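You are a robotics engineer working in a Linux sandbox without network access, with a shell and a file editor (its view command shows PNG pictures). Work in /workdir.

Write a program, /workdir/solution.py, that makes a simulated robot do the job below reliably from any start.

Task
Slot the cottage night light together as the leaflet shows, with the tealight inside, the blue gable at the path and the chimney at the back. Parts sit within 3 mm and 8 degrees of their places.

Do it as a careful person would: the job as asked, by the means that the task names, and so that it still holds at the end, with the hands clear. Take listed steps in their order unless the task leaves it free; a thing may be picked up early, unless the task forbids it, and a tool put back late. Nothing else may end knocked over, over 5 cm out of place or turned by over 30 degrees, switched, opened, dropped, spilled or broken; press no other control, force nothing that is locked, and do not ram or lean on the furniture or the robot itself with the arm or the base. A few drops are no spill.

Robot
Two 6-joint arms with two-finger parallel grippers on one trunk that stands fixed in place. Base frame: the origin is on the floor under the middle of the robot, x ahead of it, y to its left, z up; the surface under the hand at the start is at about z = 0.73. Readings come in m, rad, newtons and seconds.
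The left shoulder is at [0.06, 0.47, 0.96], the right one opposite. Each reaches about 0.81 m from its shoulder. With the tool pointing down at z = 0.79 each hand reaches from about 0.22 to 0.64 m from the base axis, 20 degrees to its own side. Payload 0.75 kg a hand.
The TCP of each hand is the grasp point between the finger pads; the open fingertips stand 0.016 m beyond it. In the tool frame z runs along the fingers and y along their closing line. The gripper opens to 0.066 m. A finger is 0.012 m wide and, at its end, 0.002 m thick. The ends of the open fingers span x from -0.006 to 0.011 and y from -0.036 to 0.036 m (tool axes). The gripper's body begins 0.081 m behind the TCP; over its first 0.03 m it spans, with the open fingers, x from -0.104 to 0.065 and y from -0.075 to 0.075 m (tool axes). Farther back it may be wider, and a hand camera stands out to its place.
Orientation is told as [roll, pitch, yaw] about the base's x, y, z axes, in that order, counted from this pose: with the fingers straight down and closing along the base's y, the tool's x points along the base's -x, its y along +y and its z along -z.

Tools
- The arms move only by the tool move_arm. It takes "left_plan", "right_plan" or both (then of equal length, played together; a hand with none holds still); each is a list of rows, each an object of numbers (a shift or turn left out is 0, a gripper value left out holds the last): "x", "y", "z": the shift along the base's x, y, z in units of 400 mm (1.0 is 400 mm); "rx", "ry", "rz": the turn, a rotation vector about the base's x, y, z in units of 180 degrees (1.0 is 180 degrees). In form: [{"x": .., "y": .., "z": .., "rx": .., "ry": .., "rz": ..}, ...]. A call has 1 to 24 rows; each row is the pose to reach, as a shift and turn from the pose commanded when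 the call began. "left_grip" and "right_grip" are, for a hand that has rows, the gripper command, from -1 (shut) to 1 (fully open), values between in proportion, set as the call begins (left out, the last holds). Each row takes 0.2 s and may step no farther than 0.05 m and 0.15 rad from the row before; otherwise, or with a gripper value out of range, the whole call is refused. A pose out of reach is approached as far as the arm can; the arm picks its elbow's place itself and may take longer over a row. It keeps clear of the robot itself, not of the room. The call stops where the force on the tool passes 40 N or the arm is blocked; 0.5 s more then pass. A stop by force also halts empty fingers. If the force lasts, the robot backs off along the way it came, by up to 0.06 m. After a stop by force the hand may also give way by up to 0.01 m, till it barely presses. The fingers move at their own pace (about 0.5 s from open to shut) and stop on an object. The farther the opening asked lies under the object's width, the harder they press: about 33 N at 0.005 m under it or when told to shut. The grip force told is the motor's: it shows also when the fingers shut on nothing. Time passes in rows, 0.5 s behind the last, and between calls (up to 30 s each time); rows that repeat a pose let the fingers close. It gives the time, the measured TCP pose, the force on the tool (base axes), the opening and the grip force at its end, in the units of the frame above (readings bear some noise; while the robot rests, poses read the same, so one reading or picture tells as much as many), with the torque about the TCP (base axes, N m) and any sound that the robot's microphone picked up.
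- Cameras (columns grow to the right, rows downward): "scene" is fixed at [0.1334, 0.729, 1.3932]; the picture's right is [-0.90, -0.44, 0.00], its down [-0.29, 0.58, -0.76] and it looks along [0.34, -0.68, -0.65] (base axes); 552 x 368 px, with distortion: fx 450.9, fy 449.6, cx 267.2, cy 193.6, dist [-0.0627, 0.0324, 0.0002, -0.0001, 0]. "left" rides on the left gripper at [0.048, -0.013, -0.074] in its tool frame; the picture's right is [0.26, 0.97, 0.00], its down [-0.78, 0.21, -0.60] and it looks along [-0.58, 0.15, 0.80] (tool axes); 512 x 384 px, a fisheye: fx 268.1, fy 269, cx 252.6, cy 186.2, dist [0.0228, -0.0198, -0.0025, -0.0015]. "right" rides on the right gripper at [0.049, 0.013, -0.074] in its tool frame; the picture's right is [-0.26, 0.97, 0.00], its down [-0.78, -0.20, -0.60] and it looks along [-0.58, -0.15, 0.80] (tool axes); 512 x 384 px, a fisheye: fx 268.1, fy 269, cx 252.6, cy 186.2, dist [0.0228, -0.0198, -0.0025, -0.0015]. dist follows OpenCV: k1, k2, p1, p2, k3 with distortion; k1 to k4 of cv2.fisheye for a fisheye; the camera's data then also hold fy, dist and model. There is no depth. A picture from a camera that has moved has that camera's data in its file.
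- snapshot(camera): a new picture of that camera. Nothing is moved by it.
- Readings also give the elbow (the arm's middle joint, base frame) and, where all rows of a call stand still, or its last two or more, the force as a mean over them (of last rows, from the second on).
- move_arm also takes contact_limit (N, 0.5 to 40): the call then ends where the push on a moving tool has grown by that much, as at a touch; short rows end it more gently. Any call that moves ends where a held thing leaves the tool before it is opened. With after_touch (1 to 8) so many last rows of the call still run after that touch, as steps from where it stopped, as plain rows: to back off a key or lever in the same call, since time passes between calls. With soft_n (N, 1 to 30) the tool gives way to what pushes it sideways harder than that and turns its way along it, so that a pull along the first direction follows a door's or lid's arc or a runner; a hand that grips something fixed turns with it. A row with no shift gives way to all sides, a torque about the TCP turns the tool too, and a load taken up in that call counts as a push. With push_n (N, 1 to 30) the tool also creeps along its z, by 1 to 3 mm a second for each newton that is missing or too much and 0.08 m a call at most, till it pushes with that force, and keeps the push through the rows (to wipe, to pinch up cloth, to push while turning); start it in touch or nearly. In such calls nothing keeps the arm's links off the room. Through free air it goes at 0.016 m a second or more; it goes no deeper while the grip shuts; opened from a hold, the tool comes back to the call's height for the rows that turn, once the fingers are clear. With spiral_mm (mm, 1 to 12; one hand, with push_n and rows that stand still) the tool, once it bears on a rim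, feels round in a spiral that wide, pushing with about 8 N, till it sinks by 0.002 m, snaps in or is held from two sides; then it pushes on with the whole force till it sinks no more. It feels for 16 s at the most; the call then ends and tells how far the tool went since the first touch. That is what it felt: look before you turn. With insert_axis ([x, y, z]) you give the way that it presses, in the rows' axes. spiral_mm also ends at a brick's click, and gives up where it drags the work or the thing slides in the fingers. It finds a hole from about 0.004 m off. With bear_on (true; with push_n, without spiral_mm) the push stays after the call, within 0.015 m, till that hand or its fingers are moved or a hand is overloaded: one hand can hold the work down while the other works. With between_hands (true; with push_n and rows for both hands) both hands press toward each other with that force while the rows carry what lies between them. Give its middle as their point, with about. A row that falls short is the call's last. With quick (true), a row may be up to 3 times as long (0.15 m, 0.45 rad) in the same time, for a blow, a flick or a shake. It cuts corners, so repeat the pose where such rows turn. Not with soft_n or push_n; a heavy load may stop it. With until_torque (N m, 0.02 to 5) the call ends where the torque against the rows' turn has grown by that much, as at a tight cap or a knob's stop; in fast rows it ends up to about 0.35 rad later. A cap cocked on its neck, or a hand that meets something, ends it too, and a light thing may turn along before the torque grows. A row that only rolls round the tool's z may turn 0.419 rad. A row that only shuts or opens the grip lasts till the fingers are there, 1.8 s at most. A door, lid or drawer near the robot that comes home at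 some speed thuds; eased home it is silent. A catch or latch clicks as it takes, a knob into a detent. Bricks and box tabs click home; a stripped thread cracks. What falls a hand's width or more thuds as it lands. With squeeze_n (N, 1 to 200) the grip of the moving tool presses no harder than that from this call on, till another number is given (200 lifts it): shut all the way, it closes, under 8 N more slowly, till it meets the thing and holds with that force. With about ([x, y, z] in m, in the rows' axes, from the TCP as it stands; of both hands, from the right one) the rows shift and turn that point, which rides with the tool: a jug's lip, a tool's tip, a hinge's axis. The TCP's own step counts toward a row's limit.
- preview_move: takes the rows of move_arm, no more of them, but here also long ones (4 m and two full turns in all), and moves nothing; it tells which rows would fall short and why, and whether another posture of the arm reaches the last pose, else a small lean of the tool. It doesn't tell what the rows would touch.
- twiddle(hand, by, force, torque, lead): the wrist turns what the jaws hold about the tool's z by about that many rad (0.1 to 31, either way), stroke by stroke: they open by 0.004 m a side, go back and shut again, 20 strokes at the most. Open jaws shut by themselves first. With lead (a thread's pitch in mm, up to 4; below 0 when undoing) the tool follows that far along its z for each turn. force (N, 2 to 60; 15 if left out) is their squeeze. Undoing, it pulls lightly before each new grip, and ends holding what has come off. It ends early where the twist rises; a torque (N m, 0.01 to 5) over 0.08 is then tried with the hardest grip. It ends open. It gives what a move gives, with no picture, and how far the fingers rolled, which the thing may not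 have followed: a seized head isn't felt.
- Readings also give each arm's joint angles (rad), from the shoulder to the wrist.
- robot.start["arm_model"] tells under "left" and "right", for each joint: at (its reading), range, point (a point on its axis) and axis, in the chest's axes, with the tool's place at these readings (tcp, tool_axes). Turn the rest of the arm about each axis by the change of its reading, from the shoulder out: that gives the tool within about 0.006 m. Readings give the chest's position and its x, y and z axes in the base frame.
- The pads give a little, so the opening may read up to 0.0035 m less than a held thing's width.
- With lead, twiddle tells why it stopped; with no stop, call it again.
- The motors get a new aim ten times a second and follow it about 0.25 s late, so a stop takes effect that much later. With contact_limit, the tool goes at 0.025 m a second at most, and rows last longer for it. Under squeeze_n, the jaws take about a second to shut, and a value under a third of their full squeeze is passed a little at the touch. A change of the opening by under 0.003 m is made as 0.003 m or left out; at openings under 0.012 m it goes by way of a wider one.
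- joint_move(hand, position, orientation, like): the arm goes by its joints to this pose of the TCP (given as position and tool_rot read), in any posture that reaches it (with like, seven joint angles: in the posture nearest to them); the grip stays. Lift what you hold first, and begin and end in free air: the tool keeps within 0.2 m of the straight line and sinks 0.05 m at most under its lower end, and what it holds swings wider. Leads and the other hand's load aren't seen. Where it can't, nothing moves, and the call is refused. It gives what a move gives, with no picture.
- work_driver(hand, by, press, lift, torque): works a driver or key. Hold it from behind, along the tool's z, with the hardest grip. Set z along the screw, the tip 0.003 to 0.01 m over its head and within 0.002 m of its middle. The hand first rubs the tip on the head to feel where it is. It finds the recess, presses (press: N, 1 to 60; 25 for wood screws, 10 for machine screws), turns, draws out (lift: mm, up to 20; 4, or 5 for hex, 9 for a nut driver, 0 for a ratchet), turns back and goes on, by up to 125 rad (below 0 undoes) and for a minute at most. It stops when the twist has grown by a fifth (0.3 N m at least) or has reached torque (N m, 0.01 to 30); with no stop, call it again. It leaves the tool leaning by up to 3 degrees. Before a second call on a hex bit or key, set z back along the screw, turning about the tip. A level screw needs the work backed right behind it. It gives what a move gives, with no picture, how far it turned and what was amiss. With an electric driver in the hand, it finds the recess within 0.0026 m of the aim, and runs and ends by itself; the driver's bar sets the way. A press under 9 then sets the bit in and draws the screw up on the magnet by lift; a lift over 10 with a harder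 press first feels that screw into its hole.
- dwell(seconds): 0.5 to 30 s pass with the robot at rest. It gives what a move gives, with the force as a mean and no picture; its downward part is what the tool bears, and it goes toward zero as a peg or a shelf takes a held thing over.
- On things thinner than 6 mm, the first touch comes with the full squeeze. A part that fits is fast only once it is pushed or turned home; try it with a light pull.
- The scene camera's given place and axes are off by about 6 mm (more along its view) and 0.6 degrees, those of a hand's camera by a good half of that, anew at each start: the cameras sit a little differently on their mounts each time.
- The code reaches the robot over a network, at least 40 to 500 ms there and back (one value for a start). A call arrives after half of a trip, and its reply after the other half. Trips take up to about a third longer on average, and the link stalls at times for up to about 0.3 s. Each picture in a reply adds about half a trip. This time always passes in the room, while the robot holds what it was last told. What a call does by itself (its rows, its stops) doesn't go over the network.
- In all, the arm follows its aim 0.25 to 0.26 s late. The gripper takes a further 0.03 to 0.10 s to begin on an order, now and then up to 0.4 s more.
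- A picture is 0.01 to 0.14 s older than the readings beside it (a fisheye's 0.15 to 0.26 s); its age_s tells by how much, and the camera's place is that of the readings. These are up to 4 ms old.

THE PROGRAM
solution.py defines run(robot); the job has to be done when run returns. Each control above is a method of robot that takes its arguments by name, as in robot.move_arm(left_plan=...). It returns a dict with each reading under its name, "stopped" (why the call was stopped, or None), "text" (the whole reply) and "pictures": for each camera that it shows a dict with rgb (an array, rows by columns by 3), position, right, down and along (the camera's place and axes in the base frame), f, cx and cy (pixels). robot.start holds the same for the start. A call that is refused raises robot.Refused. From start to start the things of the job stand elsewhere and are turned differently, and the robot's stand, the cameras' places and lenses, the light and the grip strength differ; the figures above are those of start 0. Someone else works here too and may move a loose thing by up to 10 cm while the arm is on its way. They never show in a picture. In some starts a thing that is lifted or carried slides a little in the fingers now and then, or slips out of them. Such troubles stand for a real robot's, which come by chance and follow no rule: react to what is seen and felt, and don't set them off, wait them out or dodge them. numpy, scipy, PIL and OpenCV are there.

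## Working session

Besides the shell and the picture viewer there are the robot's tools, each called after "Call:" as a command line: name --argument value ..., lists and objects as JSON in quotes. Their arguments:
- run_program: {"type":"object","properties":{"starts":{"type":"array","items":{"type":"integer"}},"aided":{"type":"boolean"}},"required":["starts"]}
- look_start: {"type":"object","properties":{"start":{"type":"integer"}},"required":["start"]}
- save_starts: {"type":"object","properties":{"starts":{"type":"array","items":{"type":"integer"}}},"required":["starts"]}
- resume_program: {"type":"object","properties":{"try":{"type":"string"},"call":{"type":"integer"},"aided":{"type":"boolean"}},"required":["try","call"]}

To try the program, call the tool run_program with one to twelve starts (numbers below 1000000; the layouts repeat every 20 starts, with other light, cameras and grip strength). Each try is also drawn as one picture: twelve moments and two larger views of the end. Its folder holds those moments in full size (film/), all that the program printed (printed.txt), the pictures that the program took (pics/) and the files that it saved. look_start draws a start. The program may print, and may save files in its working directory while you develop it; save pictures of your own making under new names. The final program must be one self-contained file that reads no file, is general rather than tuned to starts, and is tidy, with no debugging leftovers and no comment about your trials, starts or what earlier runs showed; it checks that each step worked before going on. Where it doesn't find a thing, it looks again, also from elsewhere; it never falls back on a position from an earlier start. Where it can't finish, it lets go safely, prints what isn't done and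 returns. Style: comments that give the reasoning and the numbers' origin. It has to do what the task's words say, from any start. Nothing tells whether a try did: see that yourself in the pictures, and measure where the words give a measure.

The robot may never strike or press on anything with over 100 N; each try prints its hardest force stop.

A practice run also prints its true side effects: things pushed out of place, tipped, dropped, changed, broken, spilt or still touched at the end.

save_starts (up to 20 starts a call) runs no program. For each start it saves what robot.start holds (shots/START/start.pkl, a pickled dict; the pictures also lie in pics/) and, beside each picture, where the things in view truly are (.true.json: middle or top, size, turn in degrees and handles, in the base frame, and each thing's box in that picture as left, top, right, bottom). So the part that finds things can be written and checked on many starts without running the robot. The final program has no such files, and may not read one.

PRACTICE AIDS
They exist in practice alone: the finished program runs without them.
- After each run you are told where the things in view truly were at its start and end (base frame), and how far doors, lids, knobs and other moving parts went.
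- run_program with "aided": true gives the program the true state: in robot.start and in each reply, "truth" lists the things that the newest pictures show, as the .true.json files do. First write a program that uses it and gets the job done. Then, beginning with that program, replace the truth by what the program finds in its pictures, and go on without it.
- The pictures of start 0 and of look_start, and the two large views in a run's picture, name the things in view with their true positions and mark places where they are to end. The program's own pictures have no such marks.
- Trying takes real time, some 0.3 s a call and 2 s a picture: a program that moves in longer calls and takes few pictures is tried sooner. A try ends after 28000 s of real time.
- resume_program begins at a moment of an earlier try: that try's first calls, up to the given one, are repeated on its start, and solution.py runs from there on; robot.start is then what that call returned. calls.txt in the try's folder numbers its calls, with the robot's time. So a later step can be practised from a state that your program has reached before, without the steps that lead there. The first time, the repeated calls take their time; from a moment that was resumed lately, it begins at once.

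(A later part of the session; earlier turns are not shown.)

```bash
cd /workdir; cat src/00_head.py src/30_arm.py
```

```text
"""Slots the cottage night light together."""

from itertools import chain, islice, product

import cv2
import numpy as np
from scipy.spatial import ConvexHull
from scipy.spatial.transform import Rotation

MM = 0.001
DEG = np.pi / 180
UP = np.array([0.0, 0.0, 1.0])


# ---------------------------------------------------------------------------------------------
# Poses: 4 x 4 matrices
# ---------------------------------------------------------------------------------------------

def pose(place=(0, 0, 0), turn=None):
    T = np.eye(4)
    T[:3, 3] = place
    if turn is not None:
        T[:3, :3] = turn
    return T


def rot(vector):
    return cv2.Rodrigues(np.asarray(vector, float))[0]


def rot_vector(R):
    return Rotation.from_matrix(R).as_rotvec()


def nudge(six):
    """The pose of a shift (first three numbers) and a rotation vector (last three)."""
    return pose(six[:3], rot(six[3:6]))


def as_six(T):
    return np.r_[T[:3, 3], rot_vector(T[:3, :3])]


def flat(x=0.0, y=0.0, z=0.0, yaw=0.0):
    return pose((x, y, z), rot((0, 0, yaw)))


def inv(T):
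    return pose(-T[:3, :3].T @ T[:3, 3], T[:3, :3].T)


def adjoint(T):
    """Turns a small shift and turn in T's own axes into a twist (shift at the origin, turn) outside."""
    R = T[:3, :3]
    return np.block([[R, np.cross(T[:3, 3], R.T).T], [np.zeros((3, 3)), R]])


def between(A, B, share):
    """The pose that lies this share of the way from A to B."""
    turn = rot(rot_vector(B[:3, :3] @ A[:3, :3].T) * share)
    return pose(A[:3, 3] + share * (B[:3, 3] - A[:3, 3]), turn @ A[:3, :3])


def apart(A, B):
    """Distance and angle between two poses."""
    return norm(A[:3, 3] - B[:3, 3]), norm(rot_vector(A[:3, :3].T @ B[:3, :3]))


def carry(T, points):
    """The points under the pose T, or under each of several poses."""
    shift = T[:3, 3] if T.ndim == 2 else T[..., None, :3, 3]
    return np.asarray(points, float) @ np.swapaxes(T[..., :3, :3], -1, -2) + shift


def shifted(T, by):
    """T moved along the axes of the frame that it is given in."""
    return pose(by) @ T


def yaw_of(T):
    return np.arctan2(T[1, 0], T[0, 0])


def tilt_of(T):
    return np.arccos(np.clip(T[2, 2], -1, 1))


def wrap(angle):
    return (angle + np.pi) % (2 * np.pi) - np.pi


def unit(v):
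    v = np.asarray(v, float)
    return v / (np.linalg.norm(v, axis=-1, keepdims=True) + 1e-12)


def norm(v):
    return np.linalg.norm(v, axis=-1)


def swing(a, b):
    """The least rotation that turns the direction a into b."""
    axis = np.cross(unit(a), unit(b))
    return rot(unit(axis) * np.arctan2(norm(axis), unit(a) @ unit(b)))


def spread(x, y, z, about_x, about_y, about_z):
    """Six standard deviations, given in millimetres and degrees."""
    return np.array([x * MM, y * MM, z * MM, about_x * DEG, about_y * DEG, about_z * DEG])



# ---------------------------------------------------------------------------------------------
# Kinematics, from robot.start["arm_model"]. All joints at 0 point the arm straight up.
# ---------------------------------------------------------------------------------------------

UPPER_ARM, FOREARM, HAND = np.array([0.0596, 0, 0.3]), 0.3, 0.1997
STRETCH = 0.592  # from shoulder to wrist; the robot gives up about 0.006 m farther out
# The joints' ranges less a margin for their errors. The wrist always bends one way and stays clear
# of straight, so the robot's own choice of joint angles is the one that is planned here.
LOWEST, HIGHEST = np.array([-2.0, -1.2, 0.3, -1.9, 0.3, -2.93]), np.array([2.0, 1.17, 2.75, 1.9, 2.1, 2.93])
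DOWNWARD = np.diag([-1.0, 1, -1])  # the tool's axes at roll = pitch = yaw = 0


def about(axis, angle):
    """Rotations about y (axis 1) or z (axis 2) for any number of angles."""
    i, j = (axis + 1) % 3, (axis + 2) % 3
    R = np.zeros(np.shape(angle) + (3, 3))
    R[..., axis, axis] = 1
    R[..., i, i] = R[..., j, j] = np.cos(angle)
    R[..., j, i], R[..., i, j] = np.sin(angle), -np.sin(angle)
    return R


JOINT_AXES = (2, 1, 1, 2, 1, 2)


def links(q):
    """Each link's rotation, the elbow and the wrist, seen from the shoulder."""
    turns = [about(2, q[..., 0])]
    for joint in range(1, 6):
        turns.append(turns[-1] @ about(JOINT_AXES[joint], q[..., joint]))
    elbow = turns[1] @ UPPER_ARM
    return turns, elbow, elbow + FOREARM * turns[2][..., 2]


def forward(q):
    turns, _, wrist = links(q)
    T = np.zeros(q.shape[:-1] + (4, 4))
    T[..., :3, :3], T[..., :3, 3], T[..., 3, 3] = turns[5], wrist + HAND * turns[5][..., 2], 1
    return T


def joint_twists(q):
    turns, elbow, wrist = links(q)
    axes = np.array([R[:, axis] for R, axis in zip(turns, JOINT_AXES)])
    return np.vstack([np.cross([0 * elbow, 0 * elbow, elbow, wrist, wrist, wrist], axes).T, axes.T])


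def inverse(T):
    """The joint angles for poses seen from the shoulder; the elbow is straight where they lie too far."""
    x, y, z = np.moveaxis(T[..., :3, 3] - HAND * T[..., :3, 2], -1, 0)
    upper, crook = norm(UPPER_ARM), np.arctan2(UPPER_ARM[0], UPPER_ARM[2])
    bend = np.arccos(((x * x + y * y + z * z - upper ** 2 - FOREARM ** 2) / (2 * upper * FOREARM)).clip(-1, 1))
    waist = np.arctan2(y, x)
    lift = np.arctan2(np.hypot(x, y), z) - np.arctan2(FOREARM * np.sin(bend), upper + FOREARM * np.cos(bend)) - crook
    M = np.swapaxes(about(2, waist) @ about(1, lift + bend + crook), -1, -2) @ T[..., :3, :3]
    return np.stack([waist, lift, bend + crook, np.arctan2(M[..., 1, 2], M[..., 0, 2]),
                     np.arccos(M[..., 2, 2].clip(-1, 1)), np.arctan2(M[..., 2, 1], -M[..., 2, 0])], -1)


def allowed(q, spare=0.0):
    """Whether the arm can stand so, with so many radians to spare at each joint."""
    turns, _, wrist = links(q)
    # The corners of the camera on the hand's back, which must keep off the forearm when the wrist bends far.
    corners = np.swapaxes(turns[2], -1, -2) @ turns[5] @ np.array([[-0.104, -0.104], [-0.03, 0.03], [0.05, 0.05]])
    clear = ((np.hypot(corners[..., 0, :], corners[..., 1, :]) > 0.05 + 0.1 * spare) | (corners[..., 2, :] > 0)).all(-1)
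    return clear & (q > LOWEST + spare).all(-1) & (q < HIGHEST - spare).all(-1) & (norm(wrist) < STRETCH - 0.1 * spare)


def tool_pose(x, y, z, yaw=0.0, pitch=0.0, roll=0.0):
    return pose((x, y, z), Rotation.from_euler("xyz", [roll, pitch, yaw]).as_matrix() @ DOWNWARD)


class Chain(Frame):
    """The joints. Their zeros are off by up to some degrees; local holds those six offsets."""

    angles = np.zeros(6)

    def absorb(self, change):
        self.local = self.local + change

    def true_angles(self, change):
        return self.angles + self.local + (0 if change is None else change[self.slot])

    def pose(self, change=None):
        return self.parent.pose(change) @ forward(self.true_angles(change))

    def twists(self, change=None):
        twists = self.parent.twists(change)
        twists[:, self.slot] = adjoint(self.parent.pose(change)) @ joint_twists(self.true_angles(change))
        return twists


# ---------------------------------------------------------------------------------------------
# A hand: its readings, its camera and its moves
# ---------------------------------------------------------------------------------------------

FULLY_OPEN = 0.066
STIFFNESS = 800  # N/m: how hard the hand presses down for the way that its command lies beyond it


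class Trouble(Exception):
    """A step didn't work. The text says what was seen or felt."""


class Hopeless(Exception):
    """There is no use in trying again."""


class Hand:
    # What the model of the arm leaves unexplained, and the travel over which that changes.
    LEFT_OVER, LEFT_OVER_TRAVEL = spread(0.6, 0.6, 0.6, 0.12, 0.12, 0.12), 0.15
    # Friction: a joint starts to move only when its command is this far (rad) ahead of it.
    PLAY = np.array([2.7, 14, 7.3, 2.4, 3.4, 2.3]) * 1e-3
    GAINS = np.array([43, 265, 227, 78, 37, 10.4])  # N m for each radian that a joint trails its command

    def __init__(self, robot, belief, name):
        self.robot, self.name, self.side = robot, name, 1 if name == "left" else -1
        self.origin = pose((0.06, 0.47 * self.side, 0.96))
        self.shoulder = Frame(belief, None, self.origin, spread(3, 3, 2, 0.2, 0.2, 0.2))
        self.chain = Chain(belief, self.shoulder, np.zeros(6), np.array([1.0, 0.5, 0.5, 2.5, 2.5, 2.5]) * DEG)
        self.tool = Frame(belief, self.chain, np.eye(4), self.LEFT_OVER)
        self.fingers = [Body(belief, "finger", finger_shape(side), self.tool) for side in (-1, 1)]
        self.housing = Body(belief, "gripper", housing_shape(), self.tool)
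        self.limbs = [Body(belief, "arm", solid(sides), self.shoulder)
                      for sides in (((-30, 85), (-45, 45), (120, 330)), ((-32, 32), (-40, 40), (-30, 320)))]
        self.read(robot.start)
        data = robot.start["pictures"][name]
        given = pose(data["position"], Rotation.from_matrix(np.c_[data["right"], data["down"], data["along"]]).as_matrix())
        self.camera = Frame(belief, self.tool, inv(self.origin @ forward(self.angles)) @ given,
                            spread(2.2, 2.2, 3.7, 0.35, 0.35, 0.35))
        self.lens, self.casts = Lens(data), []
        self.held = self.grasp = None
        self.partner = None
        self.command = None  # the commanded joint angles, while they are known
        self.bias = np.zeros(6)  # what the sag in middle() leaves over

    @property
    def angles(self):
        return self.chain.angles

    def read(self, reply):
        roll, pitch, yaw = reply[self.name + "_tool_rot"]
        angles = inverse(inv(self.origin) @ tool_pose(*reply[self.name + "_position"], yaw, pitch, roll))
        distance, angle = apart(forward(angles), forward(self.angles))
        self.chain.angles = angles
        kept = np.exp(-((distance + 0.1 * angle) / self.LEFT_OVER_TRAVEL) ** 1.5 - 0.005)
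        self.tool.local = nudge(as_six(self.tool.local) * kept)
        self.tool.fade(kept)
        self.tool.loosen(self.LEFT_OVER * np.sqrt(1 - kept ** 2))
        self.opening, self.squeeze = max(reply[self.name + "_opening"], 0.0), reply[self.name + "_grasp_force"]
        for body, local in zip(self.fingers + self.limbs, self.finger_poses(self.opening) + self.limb_poses(angles)):
            body.local = local

    def call(self, tool, **arguments):
        try:
            reply = getattr(self.robot, tool)(**arguments)
        except self.robot.Refused as refusal:
            raise Trouble(f"a move of the {self.name} arm was refused: {refusal}") from None
        self.read(reply)
        self.partner.read(reply)  # an arm at rest creeps by some millimetres
        return reply

    @staticmethod
    def finger_poses(opening):
        return [pose((0, side * opening / 2, 0)) for side in (-1, 1)]

    def limb_poses(self, angles):
        turns, elbow, _ = links(angles + self.chain.local)
        return [pose(turn=turns[1]), pose(elbow, turns[2])]

    def pose(self, angles=None):
        """Where the tool truly is, or would be at these readings."""
        return self.shoulder.pose() @ forward((self.angles if angles is None else angles) + self.chain.local) @ self.tool.local

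    def angles_for(self, T):
        return inverse(inv(self.shoulder.pose()) @ T @ inv(self.tool.local)) - self.chain.local

    def gripper(self, T, opening):
        """The two fingers and the housing at a tool pose, as shapes with their poses."""
        poses = [T @ local for local in self.finger_poses(opening)] + [T]
        return [(body.shape, T) for body, T in zip(self.fingers + [self.housing], poses)]

    def solids(self, angles=None, opening=None):
        """The gripper and the two links."""
        angles = self.angles if angles is None else angles
        limbs = [(body.shape, self.shoulder.pose() @ local) for body, local in zip(self.limbs, self.limb_poses(angles))]
        return self.gripper(self.pose(angles), self.opening if opening is None else opening) + limbs

    def load(self, angles=None):
        return [(self.held.shape, self.pose(angles) @ self.held.local)] if self.held else []

    def arrived(self, angles):
        """The arm's solids at the end of a way: with its load, or with the fingers open."""
        return self.solids(angles, None if self.held else FULLY_OPEN) + self.load(angles)

    def develop(self, rgb):
        if len(self.casts) < 7:
            self.casts.append(table_tint(rgb))
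        return Picture(rgb, np.median(self.casts, axis=0), self.lens, self.camera)

    def snapshot(self):
        return self.develop(self.robot.snapshot(camera=self.name)["pictures"][self.name]["rgb"])

    def middle(self, angles):
        """The command that holds the joints here without leaning on their friction; the arm sags under its weight."""
        _, elbow, wrist = links(angles)
        elbow, wrist = (about(2, -angles[0]) @ np.c_[elbow, wrist])[0]
        return angles + self.bias - np.array([0, 0.036 * wrist, 0.027 * (wrist - elbow), 0, 0, 0])

    def lead(self):
        return (self.command - self.middle(self.angles)).clip(-self.PLAY, self.PLAY)

    def learn(self, before):
        """After a free move: a joint that moved is at the end of its play, any other within it."""
        moved = self.angles - before
        expected = np.where(np.abs(moved) > 0.002, np.sign(moved) * self.PLAY, self.lead())
        self.bias += 0.2 * (self.command - self.middle(self.angles) - expected).clip(-0.006, 0.006)

    def take_over(self):
        """Rows count from the commanded pose, which isn't told; a joint move to where the hand is sets it."""
        self.command = self.angles  # what a stop leaves it at
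        command = self.middle(self.angles)
        T = self.origin @ forward(command)
        self.call("joint_move", hand=self.name, position=T[:3, 3].tolist(),
                  orientation=Rotation.from_matrix(T[:3, :3] @ DOWNWARD).as_euler("xyz").tolist())
        self.command = command

    def send(self, commands, **options):
        """Plays commanded joint angles, a row each, putting in rows where a step would be too long."""
        poses = [forward(self.command)]
        for T in forward(np.array(commands)):
            start = poses[-1]
            distance, angle = apart(start, T)
            count = int(max(distance / 0.048, angle / 0.145)) + 1
            poses += [between(start, T, (i + 1) / count) for i in range(count)]
        for first in range(0, len(poses) - 1, 24):
            start = poses[first]
            rows = [np.r_[(T[:3, 3] - start[:3, 3]) / 0.4, rot_vector(T[:3, :3] @ start[:3, :3].T) / np.pi]
                    for T in poses[first + 1:first + 25]]
            plan = [dict(zip(("x", "y", "z", "rx", "ry", "rz"), row.tolist())) for row in rows]
            reply = self.call("move_arm", **{self.name + "_plan": plan}, **options)
            if reply["stopped"]:
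                self.take_over()
                raise Trouble(f"the {self.name} arm was stopped: {reply['stopped']}")
        self.command = np.array(commands[-1])

    def follow(self, path, rest=1, **options):
        """Moves through joint angles with each command ahead of its joint by the play, so that friction doesn't hold it back."""
        last, lead, commands = self.angles, self.lead(), []
        for angles in path:
            moving = np.abs(angles - last) > 0.001  # less is within the noise of the readings
            lead = np.where(moving, np.sign(angles - last) * self.PLAY, lead)
            last = np.where(moving, angles, last)
            commands.append(self.middle(angles) + lead)
        self.send(commands + commands[-1:] * rest, **options)

    def line(self, T, step=0.015):
        """Joint angles along the straight way to a pose."""
        start = self.pose()
        distance, angle = apart(start, T)
        count = int(max(distance / step, angle / 0.08)) + 1
        path = self.angles_for(np.array([between(start, T, (i + 1) / count) for i in range(count)]))
        if not allowed(path, -0.04).all():
            raise Trouble(f"the {self.name} arm can't reach there")
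        return path

    def slopes(self, point):
        """How a point that rides with the tool shifts, and how the tool turns, with each joint."""
        return adjoint(pose(-point) @ self.shoulder.pose()) @ joint_twists(self.angles + self.chain.local)

    def pressing(self):
        """About how many newtons the hand presses down: what the command leads by beyond the play."""
        beyond = self.command - self.middle(self.angles) - self.lead()
        return -STIFFNESS * self.slopes(self.pose()[:3, 3])[2] @ beyond

    def settle(self, T, tip, within=0.5, force=4):
        """Brings the tip (a point in the tool's frame) to its place at T within so many millimetres, but
        stops when it presses down with that force.

        Only short calls are free of scatter, and turning the shoulder or the elbow back takes a long
        one. So the hand comes down in small steps, and the wrist makes up for small misses.
        """
        tolerance, tries = spread(within, within, 2.5 * within, within, within, 0.8 * within), 8
        while tries and self.pressing() < force:
            now, lead, touching = self.pose(), self.lead(), self.pressing() > 2
            miss = np.r_[carry(T, tip) - carry(now, tip), rot_vector(T[:3, :3] @ now[:3, :3].T)]
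            if (np.abs(miss) < tolerance).all():
                break
            slopes, push = self.slopes(carry(now, tip)), 0
            tries -= touching or miss[2] > -tolerance[2]
            if touching and miss[2] < 0:
                # A command that merely lay lower would also press outward, so 1.5 N more are asked as torques.
                push, miss[2] = -1.5 * slopes[2] / self.GAINS, 0
            miss[2] = max(miss[2], -0.004)
            used = np.ones(6, bool)
            while True:
                step = np.zeros(6)
                step[used] = np.linalg.lstsq(slopes[:, used] / tolerance[:, None], miss / tolerance, rcond=None)[0]
                slack = np.sign(step) * self.PLAY - lead
                worth = np.where(used, np.abs(step) / (0.0005 + 0.1 * np.abs(slack)), np.inf)
                if worth.min() >= 1 or used.sum() <= 2:
                    break
                used[np.argmin(worth)] = False
            before = self.angles
            self.send([self.command + 0.7 * step + 0.8 * slack * used + push])
            if (self.pose() - now)[2, 3] < 0.4 * miss[2] < 0:
                self.learn(before)

    def relax(self):
        """Takes the command back to where the hand is, so that it neither presses nor creeps."""
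        self.send([self.middle(self.angles)] * 2)

    def grip(self, opening, **options):
        self.send([self.command] * 4, **{self.name + "_grip": float(np.clip(2 * opening / FULLY_OPEN - 1, -1, 1))}, **options)
```

```bash
cd /workdir; cat src/35_kit.py src/40_room.py
```

```text
# ---------------------------------------------------------------------------------------------
# The things of the job: how they look, how they may lie, how they are held and where they go
# ---------------------------------------------------------------------------------------------

PINCH = np.array([2.5, 0, 13]) * MM  # where the fingertips meet, in the tool's frame
X, Y = np.eye(3)[:2]
HALF_TURN = flat(yaw=np.pi)
SPINS = np.array([flat(yaw=angle) for angle in np.arange(24) * 15 * DEG])
LEANS = range(-44, 45, 4)


def at(x, y, z=0.0, degrees=0.0):
    return flat(x * MM, y * MM, z * MM, degrees * DEG)


class Grasp:
    """A tool pose in a thing's frame, the thing's width there, and the opening with which the fingers come and go.

    A makeshift grasp is for picking up a fallen part or passing it between the hands, not for slotting it in.
    """

    def __init__(self, tool, width, opening, makeshift):
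        self.tool, self.width, self.opening, self.makeshift = tool, width, opening, makeshift


def grasps_at(point, closing, width, leans, way=-UP, play=10, makeshift=False, spins=(np.eye(4),)):
    """Grasps that pinch a point (mm), pointing that way but for a lean of so many degrees, either way round."""
    grasps = []
    for spin, lean, side in product(spins, leans, (-1, 1)):
        axis = rot(closing * lean * DEG) @ way
        turn = np.c_[np.cross(side * closing, axis), side * closing, axis]
        # A leaning fingertip dips with its corner, so the pinch is drawn back by as much.
        tool = pose(np.array(point) * MM - 0.005 * abs(np.sin(lean * DEG)) * way - turn @ PINCH, turn)
        grasps.append(Grasp(spin @ tool, width * MM, (width + play) * MM, makeshift))
    return grasps


class Thing(Body):
    """paints: its colours. downs: the own directions that point down as it rests, the usual one first.
    twins: the poses in which it looks the same. seat: its place on the base. gates: the heights
    above that (mm) at which it has to find its way into a hole or onto its mates."""

    def __init__(self, belief, name, shape, paints, downs=(-UP,), twins=(np.eye(4), HALF_TURN), grasps=(),
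                 seat=None, gates=(0,), mates=()):
        super().__init__(belief, name, shape)
        self.paints, self.downs, self.twins = paints, unit(downs), np.array(twins)
        self.grasps, self.seat, self.mates = grasps, seat, mates
        self.gates, self.entry = np.multiply(gates, MM), gates[0] * MM
        self.round = len(twins) > 2
        self.squeeze = 12 if self.round else 200  # N; the tealight's thin plastic keeps a dent from the full 33 N
        self.double = None  # a pose in which it looks nearly the same
        self.home = None  # a panel's rack, and its place there
        self.racked = self.seated = False
        self.failures = 0


def flat_part(belief, name, shape, paint, seat, grasps, edges, faces, gates=(9.5,), mates=()):
    """A panel. As a makeshift it is pinched across its edges (x, z, closing line, width) or on its faces (x, z)."""
    grasps = list(grasps)
    for (x, z, closing, width), side in product(edges, (-1, 1)):
        grasps += grasps_at((x, 1.5 * side, z), closing, width, (-12, 0, 12), -side * Y, 7, True)
    for x, z in faces:
        grasps += grasps_at((x, 0, z), Y, 4, range(0, 360, 20), makeshift=True)
    return Thing(belief, name, shape, [paint], (Y, -Y), grasps=grasps, seat=seat, gates=gates, mates=mates)


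def round_part(belief, name, shape, paints, downs, seat, waist, foot, entry, mates=()):
    """It is held by its waist and, as a makeshift, by its foot; each is a height and the width there."""
    grasps = grasps_at((0, 0, waist[0]), Y, waist[1], range(0, 131, 10), spins=SPINS)
    grasps += grasps_at((0, 0, foot[0]), Y, foot[1], range(-105, 1, 15), UP, makeshift=True, spins=SPINS)
    return Thing(belief, name, shape, paints, downs, SPINS, grasps, seat, (entry,), mates)


def make_kit(belief):
    """The base, the two racks, and the parts in the leaflet's order."""
    def upright(*points):
        return [grasp for x, z in points for grasp in grasps_at((x, 0, z), Y, 4, LEANS)]

    # The base is too wide for the grip, so it is pinched between its edge and the recess or a fence slot.
    holds = grasps_at((0, 60.5, -4), Y, 39.2, LEANS, play=12)
    holds += [grasp for x, _ in FENCE_SLOTS for grasp in grasps_at((x, -73.7, -3), Y, 12.7, LEANS, play=2.6)]
    base = Thing(belief, "base", base_shape(), [WOOD], grasps=holds)
    racks = [Thing(belief, name, rack_shape(), [SLATE]) for name in ("left rack", "right rack")]

    tealight = round_part(belief, "tealight", tealight_shape(), [WHITE, FLAME], (-UP, X, (1, 0, 1.03)),
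                          at(*RECESS, -10), (16, 38), (7, 38), 10)
    gables = [flat_part(belief, name, gable_shape(paint == BLUE), paint, at(*slot), upright((0, 62)), [(0, -7.5, X, 40)], [(0, 3)])
              for name, paint, slot in zip(("blue gable", "window gable"), (BLUE, PLY), GABLE_SLOTS)]
    walls = [flat_part(belief, "side wall", wall_shape(), PLY, at(x, RECESS[1], 0, 90), upright((0, 33)),
                       [(24, 26, UP, 52), (-24, 26, UP, 52)], [(22, 10), (-22, 10)], (58, 26), gables)
             for x in (-36, 36)]

    eaves = [grasp for side in (-1, 1) for grasp in grasps_at(
        (44 * side, 0, -34), unit((PITCH * side, 0, 1)), 3.1, range(-90, 91, 15), unit((-side, 0, PITCH)), makeshift=True)]
    roof = Thing(belief, "roof", roof_shape(), [RED], (-UP, (1, 0, 0.87), (-1, 0, 0.87), Y, -Y), [np.eye(4)],
                 grasps_at((0, 0, 4), X, 10.8, range(-56, 57, 8)) + eaves, at(*RECESS, 88), (12,), gables + walls)
    pot = round_part(belief, "chimney pot", pot_shape(), [CLAY], (-UP, (1, 0, -0.08), UP),
                     roof.seat @ at(*PEG), (19, 21.2), (7, 17.6), 10.5, [roof])
    roof.double, pot.double = HALF_TURN, pose((0, 0, 27 * MM), rot(np.pi * X))

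    tabbed = [flat_part(belief, "tabbed tree half", tabbed_shape(), GREEN, at(*slot), upright((0, 24), (0, 42)),
                        [(0, -7.5, X, 24)], [(0, 0)])
              for slot in TREE_SLOTS]
    # A pointed half is held beside its middle, where the prongs of the other half won't meet the fingers.
    beside = [grasp for side in (-1, 1) for grasp in grasps_at((12 * side, 0, 21), side * Y, 4, range(20, 51, 6))]
    pointed = [flat_part(belief, "pointed tree half", pointed_shape(), GREEN, at(*slot, 0, 90), beside,
                         [(0, 0, X, 48)], [(13, 7), (-13, 7), (0, 48)], (59.5, 30), [mate])
               for slot, mate in zip(TREE_SLOTS, tabbed)]
    snowman = round_part(belief, "snowman", snowman_shape(), [WHITE, BLACK], (-UP, (1, 0, 0.08), UP),
                         at(*SNOWMAN_HOLE), (6, 22.4), (-7, 12.6), 10)
    fences = [flat_part(belief, "fence", fence_shape(), WHITE, at(*slot), upright((0, 14), (-12.5, 14), (12.5, 14)),
                        [(0, -7.5, X, 36)], [(21, 7), (-21, 7)])
              for slot in FENCE_SLOTS[::-1]]

    # At first the panels stand in their racks, in slots 8 mm deep.
    for pair, y, z in ((gables, 96, 1.5), (walls, 29, -8), (tabbed, -34, 1.5), (fences, -96, 1.5)):
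        for part, x in zip(pair, (-60, 60)):
            part.home, part.racked = (racks[0], at(x, y, z)), True
    for part, y in zip(pointed, (30, 95)):
        part.home, part.racked = (racks[1], at(75, y, -8)), True
    return base, racks, [tealight, *gables, *walls, roof, pot, *tabbed, *pointed, snowman, *fences]


# ---------------------------------------------------------------------------------------------
# The room: what is in the way, how to get past it, and where to look from
# ---------------------------------------------------------------------------------------------

TABLE = 0.73
TRUNK = solid(((-50, 180), (-600, 600), (760, 840)), ((-25, 145), (385, 555), (840, 930)), ((-25, 145), (-555, -385), (840, 930)))
# From their foot: the leaflet on its stand, which leans back by 30 degrees, and other work beside it.
LEAFLET = Shape().block(box((0, 300), (-250, 300), (0,)) + box((170, 300), (-250, 300), (300,))).done()
CLUTTER = solid(((0, 200), (-800, -300), (0, 110)))


class Room:
    def __init__(self, robot):
        self.belief = Belief()
        self.random = np.random.default_rng(0)
        self.table = Frame(self.belief, None, flat(z=TABLE), spread(0, 0, 3, 0.1, 0.1, 0))
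        self.hands = self.left, self.right = [Hand(robot, self.belief, name) for name in ("left", "right")]
        self.left.partner, self.right.partner = self.right, self.left
        self.base, self.racks, self.parts = make_kit(self.belief)
        self.trunk = Body(self.belief, "trunk", TRUNK)
        self.trunk.known = True
        self.things = [self.base] + self.racks + self.parts
        self.ahead, self.aside = 0.53, 0.6  # so far the table is known to be free of fixtures
        self.margin = 0.045  # until the cameras have shown the arms' errors, which reach some centimetres
        self.surveyed, self.inspected = False, True

    def solids(self, without=()):
        """The things that stand somewhere."""
        held = [hand.held for hand in self.hands]
        return [(thing.shape, thing.pose()) for thing in self.things if thing.known and thing not in held + list(without)]

    def make_space(self, thing):
        """The leaflet and the other work stand behind whatever is found in front of them."""
        x, y, _ = carry(thing.pose(), thing.shape.corners).T
        self.ahead = x[np.abs(y) < 0.25].max(initial=self.ahead)
        self.aside = x[y < -0.25].max(initial=self.aside)

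    def fixtures(self):
        return [(TRUNK, np.eye(4)), (LEAFLET, flat(self.ahead + 0.03, 0, TABLE)), (CLUTTER, flat(self.aside + 0.04, 0, TABLE))]

    def obstacles(self, hand):
        return self.solids() + self.fixtures() + hand.partner.solids() + hand.partner.load()

    @staticmethod
    def gap(moving, obstacles):
        lowest = min(carry(T, shape.corners)[:, 2].min() for shape, T in moving)
        return min(lowest - TABLE, clearance(moving, obstacles))

    def route(self, hand, goal, obstacles):
        """Stops in joint space that lead to the goal past the obstacles, or None."""
        ends = [hand.angles, goal]

        def gap(angles):
            return self.gap(hand.solids(angles) + hand.load(angles), obstacles)
        tight = [(hand.pose(angles), gap(angles)) for angles in ends]

        def free(a, b):
            path = joint_line(a, b, 0.015)
            if not allowed(path, -0.04).all():
                return False
            for angles in self.random.permutation(path):
                # Where an end of the way is tight, the gap has to widen with the distance from it.
                needed = min(there - 0.002 + 0.2 * apart(T, hand.pose(angles))[0] for T, there in tight)
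                if gap(angles) < min(self.margin, needed):
                    return False
            return True

        def raised(angles, height):
            """Higher up, and drawn toward the shoulder as far as the arm's reach needs it."""
            T = hand.pose(angles)
            inward = unit((hand.origin - T)[:3, 3] * (1, 1, 0))
            tries = hand.angles_for(np.array([shifted(T, height * UP + pull * inward) for pull in np.arange(0, 0.1, 0.01)]))
            return tries[np.argmax(allowed(tries))]

        if free(*ends):
            return [goal]
        for height in (0.03, 0.06, 0.1, 0.15):
            top = max(T[2, 3] for T, _ in tight) + height
            for stops in ([raised(angles, height) for angles in ends],
                          [raised(angles, top - T[2, 3]) for angles, (T, _) in zip(ends, tight)]):
                if free(*stops) and free(ends[0], stops[0]) and free(stops[1], goal):
                    return stops + [goal]
        # Otherwise two trees of random stops grow from the ends until they meet.
        trees = [[[angles]] for angles in ends]
        for turn in range(160):
            mine, other = trees[turn % 2], trees[1 - turn % 2]
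            parent = mine[self.random.integers(len(mine))]
            stop = raised(parent[-1], self.random.uniform(0, 0.08)) + self.random.normal(size=6) * (0.1, 0.08, 0.1, 0.15, 0.15, 0.3)
            if free(parent[-1], stop):
                mine.append(parent + [stop])
                for branch in other[::-1][:3]:
                    if free(stop, branch[-1]):
                        first, second = (branch, mine[-1]) if turn % 2 else (mine[-1], branch)
                        return first[1:] + second[::-1]
        return None

    def travel(self, hand, goal, may_ask=True):
        """Takes the hand to these joint angles; the other arm makes way if it has to.

        An empty hand opens there, so that its fingers hide little from its camera.
        """
        blocked = may_ask and clearance(hand.arrived(goal), hand.partner.solids() + hand.partner.load()) < 0.012
        stops = None if blocked else self.route(hand, goal, self.obstacles(hand))
        if stops is None:
            if not may_ask:
                raise Trouble(f"no free way for the {hand.name} arm")
            self.go_home(hand.partner, may_ask=False)
            return self.travel(hand, goal, may_ask=False)
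        path = [hand.angles]
        for stop in stops:
            # The arm trails its command and would cut a corner, unless it waits there for a row.
            path += list(joint_line(path[-1], stop, 0.04)) + [stop]
        before = path[-3] if len(path) > 3 else hand.angles
        hand.follow(path[1:], rest=0)
        hand.learn(before)
        if apart(hand.pose(), hand.pose(goal))[0] > 0.02:
            hand.take_over()
            raise Trouble(f"the {hand.name} arm fell short of its goal")
        if not hand.held and hand.opening < FULLY_OPEN - 0.004:
            hand.grip(FULLY_OPEN)

    def make_way(self, hand, path):
        """Sends the other arm home if it is near any of these joint angles."""
        if min(clearance(hand.solids(angles), hand.partner.solids()) for angles in path) < NEAR:
            self.go_home(hand.partner, may_ask=False)

    def go_home(self, hand, may_ask=True):
        self.travel(hand, hand.angles_for(tool_pose(0.33, 0.36 * hand.side, 0.98)), may_ask)

    def viewpoint(self, hand, points, distances, dislike, targets=(), others=None, roam=False):
        """Joint angles from which the hand's camera sees most of the points.

        dislike rates lines of sight. The targets don't count as hiding the points. others are further
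        solids to look past and to keep off; without them the other arm is taken to make way.
        With roam, a pose unlike the present one is preferred to a near one.
        """
        count, random = 5000, self.random
        centre = (points.min(0) + points.max(0)) / 2
        sight = unit(random.normal(size=(count, 3)))
        sight[:, 2] = -np.abs(sight[:, 2])
        # The picture is free of the fingers from 6 to 27 degrees off the tool's axis.
        aim = unit(np.c_[random.uniform(-0.5, -0.1, count), random.uniform(-0.2, 0.2, count), np.ones(count)])
        poses = np.tile(np.eye(4), (count, 1, 1))
        poses[:, :3, :3] = axes_along(sight, random.normal(size=(count, 3))) @ np.swapaxes(axes_along(aim, X), 1, 2)
        distance = random.uniform(*distances, count)
        poses[:, :3, 3] = centre - sight * distance[:, None] - poses[:, :3, :3] @ hand.camera.local[:3, 3]
        angles = hand.angles_for(poses)
        cost = dislike(sight) + 2 * distance + (-0.1 if roam else 0.06) * norm(angles - hand.angles) + 0.1 * np.abs(angles[:, 3])
        cost[~allowed(angles, 0.06)] = np.inf
        obstacles, screens = self.solids() + self.fixtures(), self.solids(targets) + [(TRUNK, np.eye(4))] + (others or [])
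        best, least, tried = None, np.inf, 0
        for i in np.argsort(cost)[:150]:
            if cost[i] >= least or tried == 25:
                break
            own = hand.arrived(angles[i])
            if self.gap(own, obstacles) < self.margin + 0.005 or clearance(own, others or []) < 0.035:
                continue
            view = inv(poses[i] @ hand.camera.local)
            unseen = 1 - hand.lens.shows(carry(view, points), [(shape, view @ T) for shape, T in own + screens], 12).mean()
            tried += 1
            if cost[i] + 2 * unseen < least:
                best, least = angles[i], cost[i] + 2 * unseen
        return best

    def view(self, hand, points, distances, dislike, targets=()):
        """A picture of these points."""
        for farther in (1, 1.4, 2):
            angles = self.viewpoint(hand, points, np.multiply(distances, farther), dislike, targets)
            if angles is not None:
                break
        else:
            raise Trouble(f"no place for the {hand.name} camera to look from")
        if abs(hand.partner.pose()[1, 3] - points[:, 1].mean()) < 0.2:
            self.go_home(hand.partner)
        self.travel(hand, angles)
        return hand.snapshot()

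    def see(self, pictures, wanted):
        """Corrects the belief by fresh pictures. Tells for each wanted body whether it showed where it
        should; one that is all but hidden and didn't show is left out."""
        verdicts = {}
        while wanted:
            fit = Fit(pictures, wanted)
            for seed in (1, 2, 3):
                if any(fit.misses(body) for body in wanted):
                    fit = max(fit, Fit(pictures, wanted, seed), key=Fit.merit)
            missed = [body for body in wanted if fit.misses(body)]
            if not missed:
                fit.accept()
                return verdicts | {body: True for body in wanted if fit.support(body) >= Fit.ENOUGH}
            verdicts[min(missed, key=fit.support)] = False
            wanted = [body for body in wanted if body not in verdicts]
        return verdicts


def joint_line(a, b, step):
    """Joint angles from a to b, so close that no corner of the hand goes farther than step at a time."""
    poses = forward(np.linspace(a, b, 9))
    corners = carry(poses, [(0, 0, 0.06), (0.1, 0, -0.1), (-0.1, 0, -0.1)])
    count = int(max(8 * norm(np.diff(corners, axis=0)).max() / step, np.abs(b - a).max() / (3.3 * step))) + 1
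    return np.linspace(a, b, count + 1)[1:]


def axes_along(z, hint):
    y = unit(np.cross(z, hint))
    return np.stack([np.cross(y, z), y, z], -1)


def outline(bodies, count=60):
    """Some points on the bodies' edges, in the room."""
    return np.vstack([carry(body.pose(), body.shape.points[::len(body.shape.points) * len(bodies) // count + 1]) for body in bodies])


def from_above(degrees, bearing=None, weight=1.0):
    """Rates lines of sight by how far they are from looking down so steeply, and along a bearing either way."""
    def dislike(sight):
        cost = np.abs(np.arcsin(-sight[:, 2]) - degrees * DEG)
        if bearing is not None:
            cost = cost + 0.7 * (1 - np.abs(unit(sight[:, :2]) @ unit(bearing[:2])))
        return weight * cost
    return dislike
```

```bash
cd /workdir; cat src/50_find.py
```

```text
# ---------------------------------------------------------------------------------------------
# Finding things: colours tell where to look, edges tell whether it is the thing and how it lies
# ---------------------------------------------------------------------------------------------

LOOKOUTS = [(0.44, -0.28), (0.62, -0.3), (0.38, 0.0), (0.6, -0.05), (0.4, -0.46), (0.42, 0.3), (0.6, 0.25), (0.27, -0.15)]
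IN_SLOT = spread(0.7, 0.7, 0.3, 1.5, 0.5, 0.7)  # the play of a panel in its slot
KNOCKED = spread(1.2, 1.2, 1, 1.5, 1.5, 1.5)  # how far a touch may shift a part that is in its place
NUDGED = spread(1.5, 1.5, 0, 0, 0, 0.7)  # how far a board may slide when something on it is handled


def top_view(room, picture, area, cell, z):
    """The picture laid onto a level plane: the places of its cells, their colours, and which of them show."""
    grid = np.stack(np.meshgrid(*(np.arange(*span, cell) for span in area), [z], indexing="ij"), -1)[:, :, 0]
    view = inv(picture.camera.pose())
    points = carry(view, grid)
    screens = room.solids([room.base] + room.racks) + [solid for hand in room.hands for solid in hand.solids() + hand.load()]
    coarse = points[1::3, 1::3]
    shown = picture.lens.shows(coarse.reshape(-1, 3), [(shape, view @ T) for shape, T in screens]).reshape(coarse.shape[:2])
    shown = cv2.resize(cv2.erode(shown.astype(np.uint8), np.ones((3, 3))), grid.shape[1::-1], interpolation=cv2.INTER_NEAREST)
    return grid, sample(picture.rgb, picture.lens.pixels(points)), shown > 0


def evidence(rgb, shown, paint, cell):
    """For each cell 0.75 where it has this paint, -0.25 where it has another, and 0 where it doesn't show."""
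    like = np.minimum(2 * likeness(tint(rgb), paint), 1)
    if paint in (WHITE, BLACK):
        # They have the table's tint, and are told by being lighter or darker than most around them.
        light = rgb.mean(-1).clip(0, 255).astype(np.uint8)
        light[~shown] = np.median(light[shown])
        ratio = (light + 8.0) / (cv2.medianBlur(light, int(0.07 / cell) | 1) + 8.0)
        like *= ((ratio - 1.06) / 0.12 if paint == WHITE else (0.8 - ratio) / 0.15).clip(0, 1)
    return ((like - 0.25) * shown).astype(np.float32)


def resting(thing, down):
    """The thing as it rests on z = 0 with that side down, its middle over the origin."""
    turn = swing(down, -UP) if down[2] < 0.99 else rot(np.pi * X)
    corners = thing.shape.corners @ turn.T
    return pose(-np.r_[(corners.min(0) + corners.max(0))[:2] / 2, corners[:, 2].min()], turn)


def sightings(room, picture, thing, down, spot):
    """Poses near a spot where the picture has each of the thing's paints in its place and not around it.

    Gives (score, pose), best first. A part is taken to rest half a rack's height above the table.
    """
    board, size, shape = thing not in room.parts, thing.shape.radius, thing.shape
    rest = shifted(resting(thing, down), (TABLE + (0 if board else RACK_HEIGHT / 2)) * UP)
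    z, cell = carry(rest, np.zeros(3) if board else shape.middle)[2], max(0.0012, size / 35)
    eye = picture.camera.pose()[:3, 3] - spot * (1, 1, 0)
    grid, rgb, shown = top_view(room, picture, [(c - 1.5 * size - 0.045, c + 1.5 * size + 0.045) for c in spot[:2]], cell, z)
    if shown.mean() < 0.1:
        return []
    signs = [evidence(rgb, shown, paint, cell) for paint in thing.paints]
    patches = [carry(rest, shape.points[(shape.surfaces == paint).any(1)]) for paint in thing.paints]
    ring = max(3, int(0.2 * size / cell))
    found = []
    for yaw in [0] if thing.round and abs(down[2]) > 0.9 else np.arange(0, 180, 6) if board else np.arange(0, 360, 15):
        rays = [carry(at(0, 0, 0, yaw), patch) - eye for patch in patches]
        cells = [np.round((eye + ray * (z - eye[2]) / ray[:, 2:])[:, 1::-1] / cell).astype(np.int32) for ray in rays]
        half = np.abs(np.vstack(cells)).max() + ring + 1
        covered, scores = np.zeros((2 * half + 1,) * 2, np.uint8), 0
        for sign, corners in list(zip(signs, cells))[::-1]:  # a later paint lies on top of an earlier one
            inside = cv2.fillConvexPoly(0 * covered, cv2.convexHull(corners + half), 1) & ~covered
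            covered = covered | inside
            outside = cv2.dilate(inside, np.ones((2 * ring + 1,) * 2, np.uint8)) & ~covered
            template = inside / (inside.sum() + 1) - outside / (outside.sum() + 1)
            scores = scores + cv2.filter2D(sign, -1, template, borderType=cv2.BORDER_CONSTANT) / len(signs)
        for _ in range(2):
            i, j = np.unravel_index(np.argmax(scores), scores.shape)
            if scores[i, j] > 0.2:
                found.append((scores[i, j], flat(*grid[i, j, :2], 0, yaw * DEG) @ rest))
            cv2.circle(scores, (int(j), int(i)), int(half), 0, -1)
    return sorted(found, key=lambda sighting: -sighting[0])


def distinct(poses, count, distance, angle):
    """The first few poses that differ from each other by so much."""
    kept = []
    for T in poses:
        if len(kept) < count and all(d > distance or a > angle for d, a in (apart(T, other) for other in kept)):
            kept.append(T)
    return kept


def floor(room, points):
    """The height of the table, or of a board on it, under each point."""
    heights = np.full(len(points), TABLE)
    for board in room.racks + [room.base]:
        if board.known:
            over = (np.abs(carry(inv(board.pose()), points)[:, :2]) < board.shape.corners.max(0)[:2]).all(1)
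            heights[over] = TABLE - board.shape.corners[:, 2].min()
    return heights


def laid_down(room, thing, T):
    """The pose that the thing takes when it is let down from T; on a board's edge it leans."""
    points = carry(T, thing.shape.probes)
    heights, middle = floor(room, points), points.mean(0)
    if np.ptp(heights) > 0:
        # It rests on that face of its hull, with the floor taken off, that lies under its middle.
        planes = ConvexHull(points - middle - heights[:, None] * UP).equations
        planes = planes[planes[:, 2] < -0.5]
        T = pose(middle, swing(-planes[np.argmax(-planes[:, 3] / planes[:, 2]), :3], UP)) @ shifted(T, -middle)
    return shifted(T, (heights - carry(T, thing.shape.probes)[:, 2]).max() * UP)


def stand(room, thing, T, across=3.5, around=7):
    """Puts the thing at a pose where it rests, with so many millimetres and degrees of doubt."""
    points = carry(T, thing.shape.probes)
    parent, doubt = room.table, spread(across, across, 0.6, 1, 1, around)
    if thing not in room.parts:
        doubt = spread(8, 8, 0.5, 0.4, 0.4, 3)
    elif np.ptp(floor(room, points)) > 0:
        doubt = spread(across, across, 2.5, 5, 5, around)
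    elif points[:, 2].min() > TABLE + RACK_HEIGHT / 2:
        parent = min(room.racks + [room.base], key=lambda board: board.shape.distance(carry(inv(board.pose()), points)).min())
    thing.attach(parent, inv(parent.pose()) @ T, np.zeros(6))
    thing.loosen(doubt, pose(thing.middle()))


def guesses(room, picture, thing, spot, downs):
    """The poses in which the thing may rest near a spot."""
    sighted = [T for down in downs
               for T in distinct([T for _, T in sightings(room, picture, thing, down, spot)], 2, 0.015, 0.45)]
    if thing not in room.parts:
        return [T @ twin for T in sighted for twin in thing.twins]
    poses = []
    for T in sighted:
        # It may be just on or just off a board. Whatever height that gives, it stays on its line of sight.
        middle, ray = carry(T, thing.shape.middle), picture.camera.pose()[:3, 3] - carry(T, thing.shape.middle)
        options = [laid_down(room, thing, shifted(T, 0.008 * way)) for way in (0 * X, X, -X, Y, -Y)]
        if thing.round:  # a peg may be in a rack's hole
            options.append(shifted(options[0], thing.shape.corners[:, 2].min() * UP))
        offsets = [middle - carry(option, thing.shape.middle) for option in options]
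        poses += distinct([shifted(option, by - by[2] * ray / ray[2]) for option, by in zip(options, offsets)], 4, 0.004, 0.17)
    return [T for T in poses if carry(T, thing.shape.corners)[:, 2].min() > TABLE - 0.004]


def best_fit(room, picture, thing, spot, downs):
    """Tries the thing, a rack along with its panels, in the ways that it may lie near the spot; leaves it at the best."""
    panels = [part for part in room.parts if part.racked and part.home[0] is thing]
    for part in panels:
        part.attach(*part.home, IN_SLOT)
    best, place, most = None, None, -np.inf
    for T, seed in product(guesses(room, picture, thing, spot, downs), (0, 1)):
        stand(room, thing, T)
        fit = Fit([picture], [thing] + panels, seed)
        merit = fit.merit() + 100 * worth(fit, thing)
        if fit.count(thing)[1] > 12 and merit > most:
            best, place, most = fit, T, merit
    if best:
        stand(room, thing, place)
    return best


def worth(fit, thing):
    """From 0 to 1: how sure it is that the fit has found this thing. Each of its paints has to show."""
    return min(fit.support(thing), *(0.4 + fit.support(thing, paint) for paint in thing.paints)) if fit else 0


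def agreement(room, picture, thing, T):
    """Pieces of edge that show where the pose T puts them, less those that don't."""
    view = inv(picture.camera.pose())
    screens = room.solids([thing]) + [solid for hand in room.hands for solid in hand.solids()] + [(thing.shape, T)]
    edges = Edges(picture, thing.shape, view @ T, [(shape, view @ place) for shape, place in screens])
    if not len(edges.uv):
        return 0
    edges.search(3)
    return edges.telling @ np.where((edges.scores * (np.abs(edges.offsets) < 1.2)).max(1) > 0.15, 1, -1)


def confirm(room, hand, thing, distances, picture):
    """Looks from the side: that shows how high the thing lies and, for roof and pot, which way round."""
    lead = 0.0
    for look in range(5):
        if thing.double is not None:
            lead += agreement(room, picture, thing, thing.pose()) - agreement(room, picture, thing, thing.pose() @ thing.double)
            if lead < 0:
                thing.attach(thing.parent, thing.local @ thing.double, spread(2, 2, 2, 2, 2, 2))
                room.see([picture], [thing])
                lead = -lead
        if look == 4 or look and (thing.double is None or lead > 15):  # the few edges that differ have all shown once
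            break
        bearing = rot(room.random.uniform(0, np.pi) * UP) @ X
        picture = room.view(hand, outline([thing]), distances, from_above(35 if thing.double is not None else 45, bearing), [thing])
        if not room.see([picture], [thing]).get(thing) or worth(Fit([picture], [thing]), thing) < 0.55:
            return False
    return True


def examine(room, thing, spot, downs):
    """Takes a close look at a spot; tells whether the thing is there."""
    hand = room.left if spot[1] > 0.02 else room.right
    size = thing.shape.radius
    distances = (0.13 + 0.6 * size, 0.18 + size)
    picture = room.view(hand, spot + size * BEARINGS[BEARINGS[:, 2] >= 0] * (0.8, 0.8, 0.2), distances, from_above(72))
    fit = best_fit(room, picture, thing, spot, downs)
    if worth(fit, thing) < 0.6:  # the best of many tries needs more than an expected place does
        return False
    fit.accept()
    for body in fit.wanted:
        body.known = True
    if thing in room.parts:
        sight = unit(thing.middle() - hand.camera.pose()[:3, 3])
        thing.loosen(spread(0, 0, 3, 0, 0, 0), pose(thing.middle(), axes_along(sight, X)))
        thing.known = confirm(room, hand, thing, distances, picture)
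    if thing.known:
        room.make_space(thing)
    return thing.known


def still_there(room, thing):
    """Looks at the thing's last place from up to three sides."""
    hand = room.left if thing.middle()[1] > 0.02 else room.right
    size, start = thing.shape.radius, room.random.uniform(0, np.pi)
    for turn, steep in enumerate((70, 35, 45) if thing not in room.parts else (45, 35, 70)):
        bearing = rot((start + turn * 60 * DEG) * UP) @ X
        picture = room.view(hand, outline([thing]), (0.12 + 0.6 * size, 0.16 + size), from_above(steep, bearing), [thing])
        if worth(Fit([picture], [thing]), thing) > 0.55 and room.see([picture], [thing]).get(thing):
            return True
        thing.loosen(KNOCKED)
    return False


def hints(room, picture, thing, downs):
    """Spots that may be the thing, each with its worth."""
    eye, step = picture.camera.pose()[:3, 3], 0.08 + thing.shape.radius
    tiles = np.array(list(product(np.arange(0.22, 0.8, step), np.arange(-0.56, 0.6, step), [TABLE])))
    tiles = tiles[picture.lens.shows(carry(inv(picture.camera.pose()), tiles), border=-60) & (norm(tiles - eye) < 0.45)]
    sighted = [one for tile in tiles for down in downs[:2] for one in sightings(room, picture, thing, down, tile)]
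    spots = []
    for T in distinct([pose(carry(T, thing.shape.middle)) for _, T in sorted(sighted, key=lambda one: -one[0])], 4, step / 2, 1):
        fit = best_fit(room, picture, thing, T[:3, 3], downs)
        if fit:
            spots.append((worth(fit, thing), carry(thing.pose(fit.root @ fit.x), thing.shape.middle)))
    return spots


def search(room, things, near, fallen=False):
    """Finds things, beginning where they are expected. fallen lets them lie in any way from the first."""
    for thing in things:
        thing.known = False
    lookouts = [near[:2]] + sorted(LOOKOUTS, key=lambda spot: norm(np.subtract(spot, near[:2])))
    for second_round in (False, True):
        tried = []
        for x, y in lookouts:
            wanted = {thing: thing.downs if fallen or second_round or thing.round else thing.downs[:1]
                      for thing in things if not thing.known}
            if not wanted:
                return
            points = np.array([(x + i, y + j, TABLE + 0.02) for i, j in product((-0.09, -0.03, 0.03, 0.09), repeat=2)])
            bearing = rot(room.random.uniform(0, np.pi) * UP) @ X
            picture = room.view(room.left if y > 0.02 else room.right, points, (0.25, 0.32), from_above(68, bearing, 0.5))
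            found = [(*hint, thing) for thing, downs in wanted.items() for hint in hints(room, picture, thing, downs)]
            for sure, spot, thing in sorted(found, key=lambda hint: -hint[0]):
                new = all(other is not thing or norm((spot - place)[:2]) > 0.03 for other, place in tried)
                if new and not thing.known and sure > (0.45 if second_round else 0.62):
                    tried.append((thing, spot))
                    examine(room, thing, spot, wanted[thing])
    missing = [thing.name for thing in things if not thing.known]
    if missing:
        raise Trouble("couldn't find the " + " and the ".join(missing))
```

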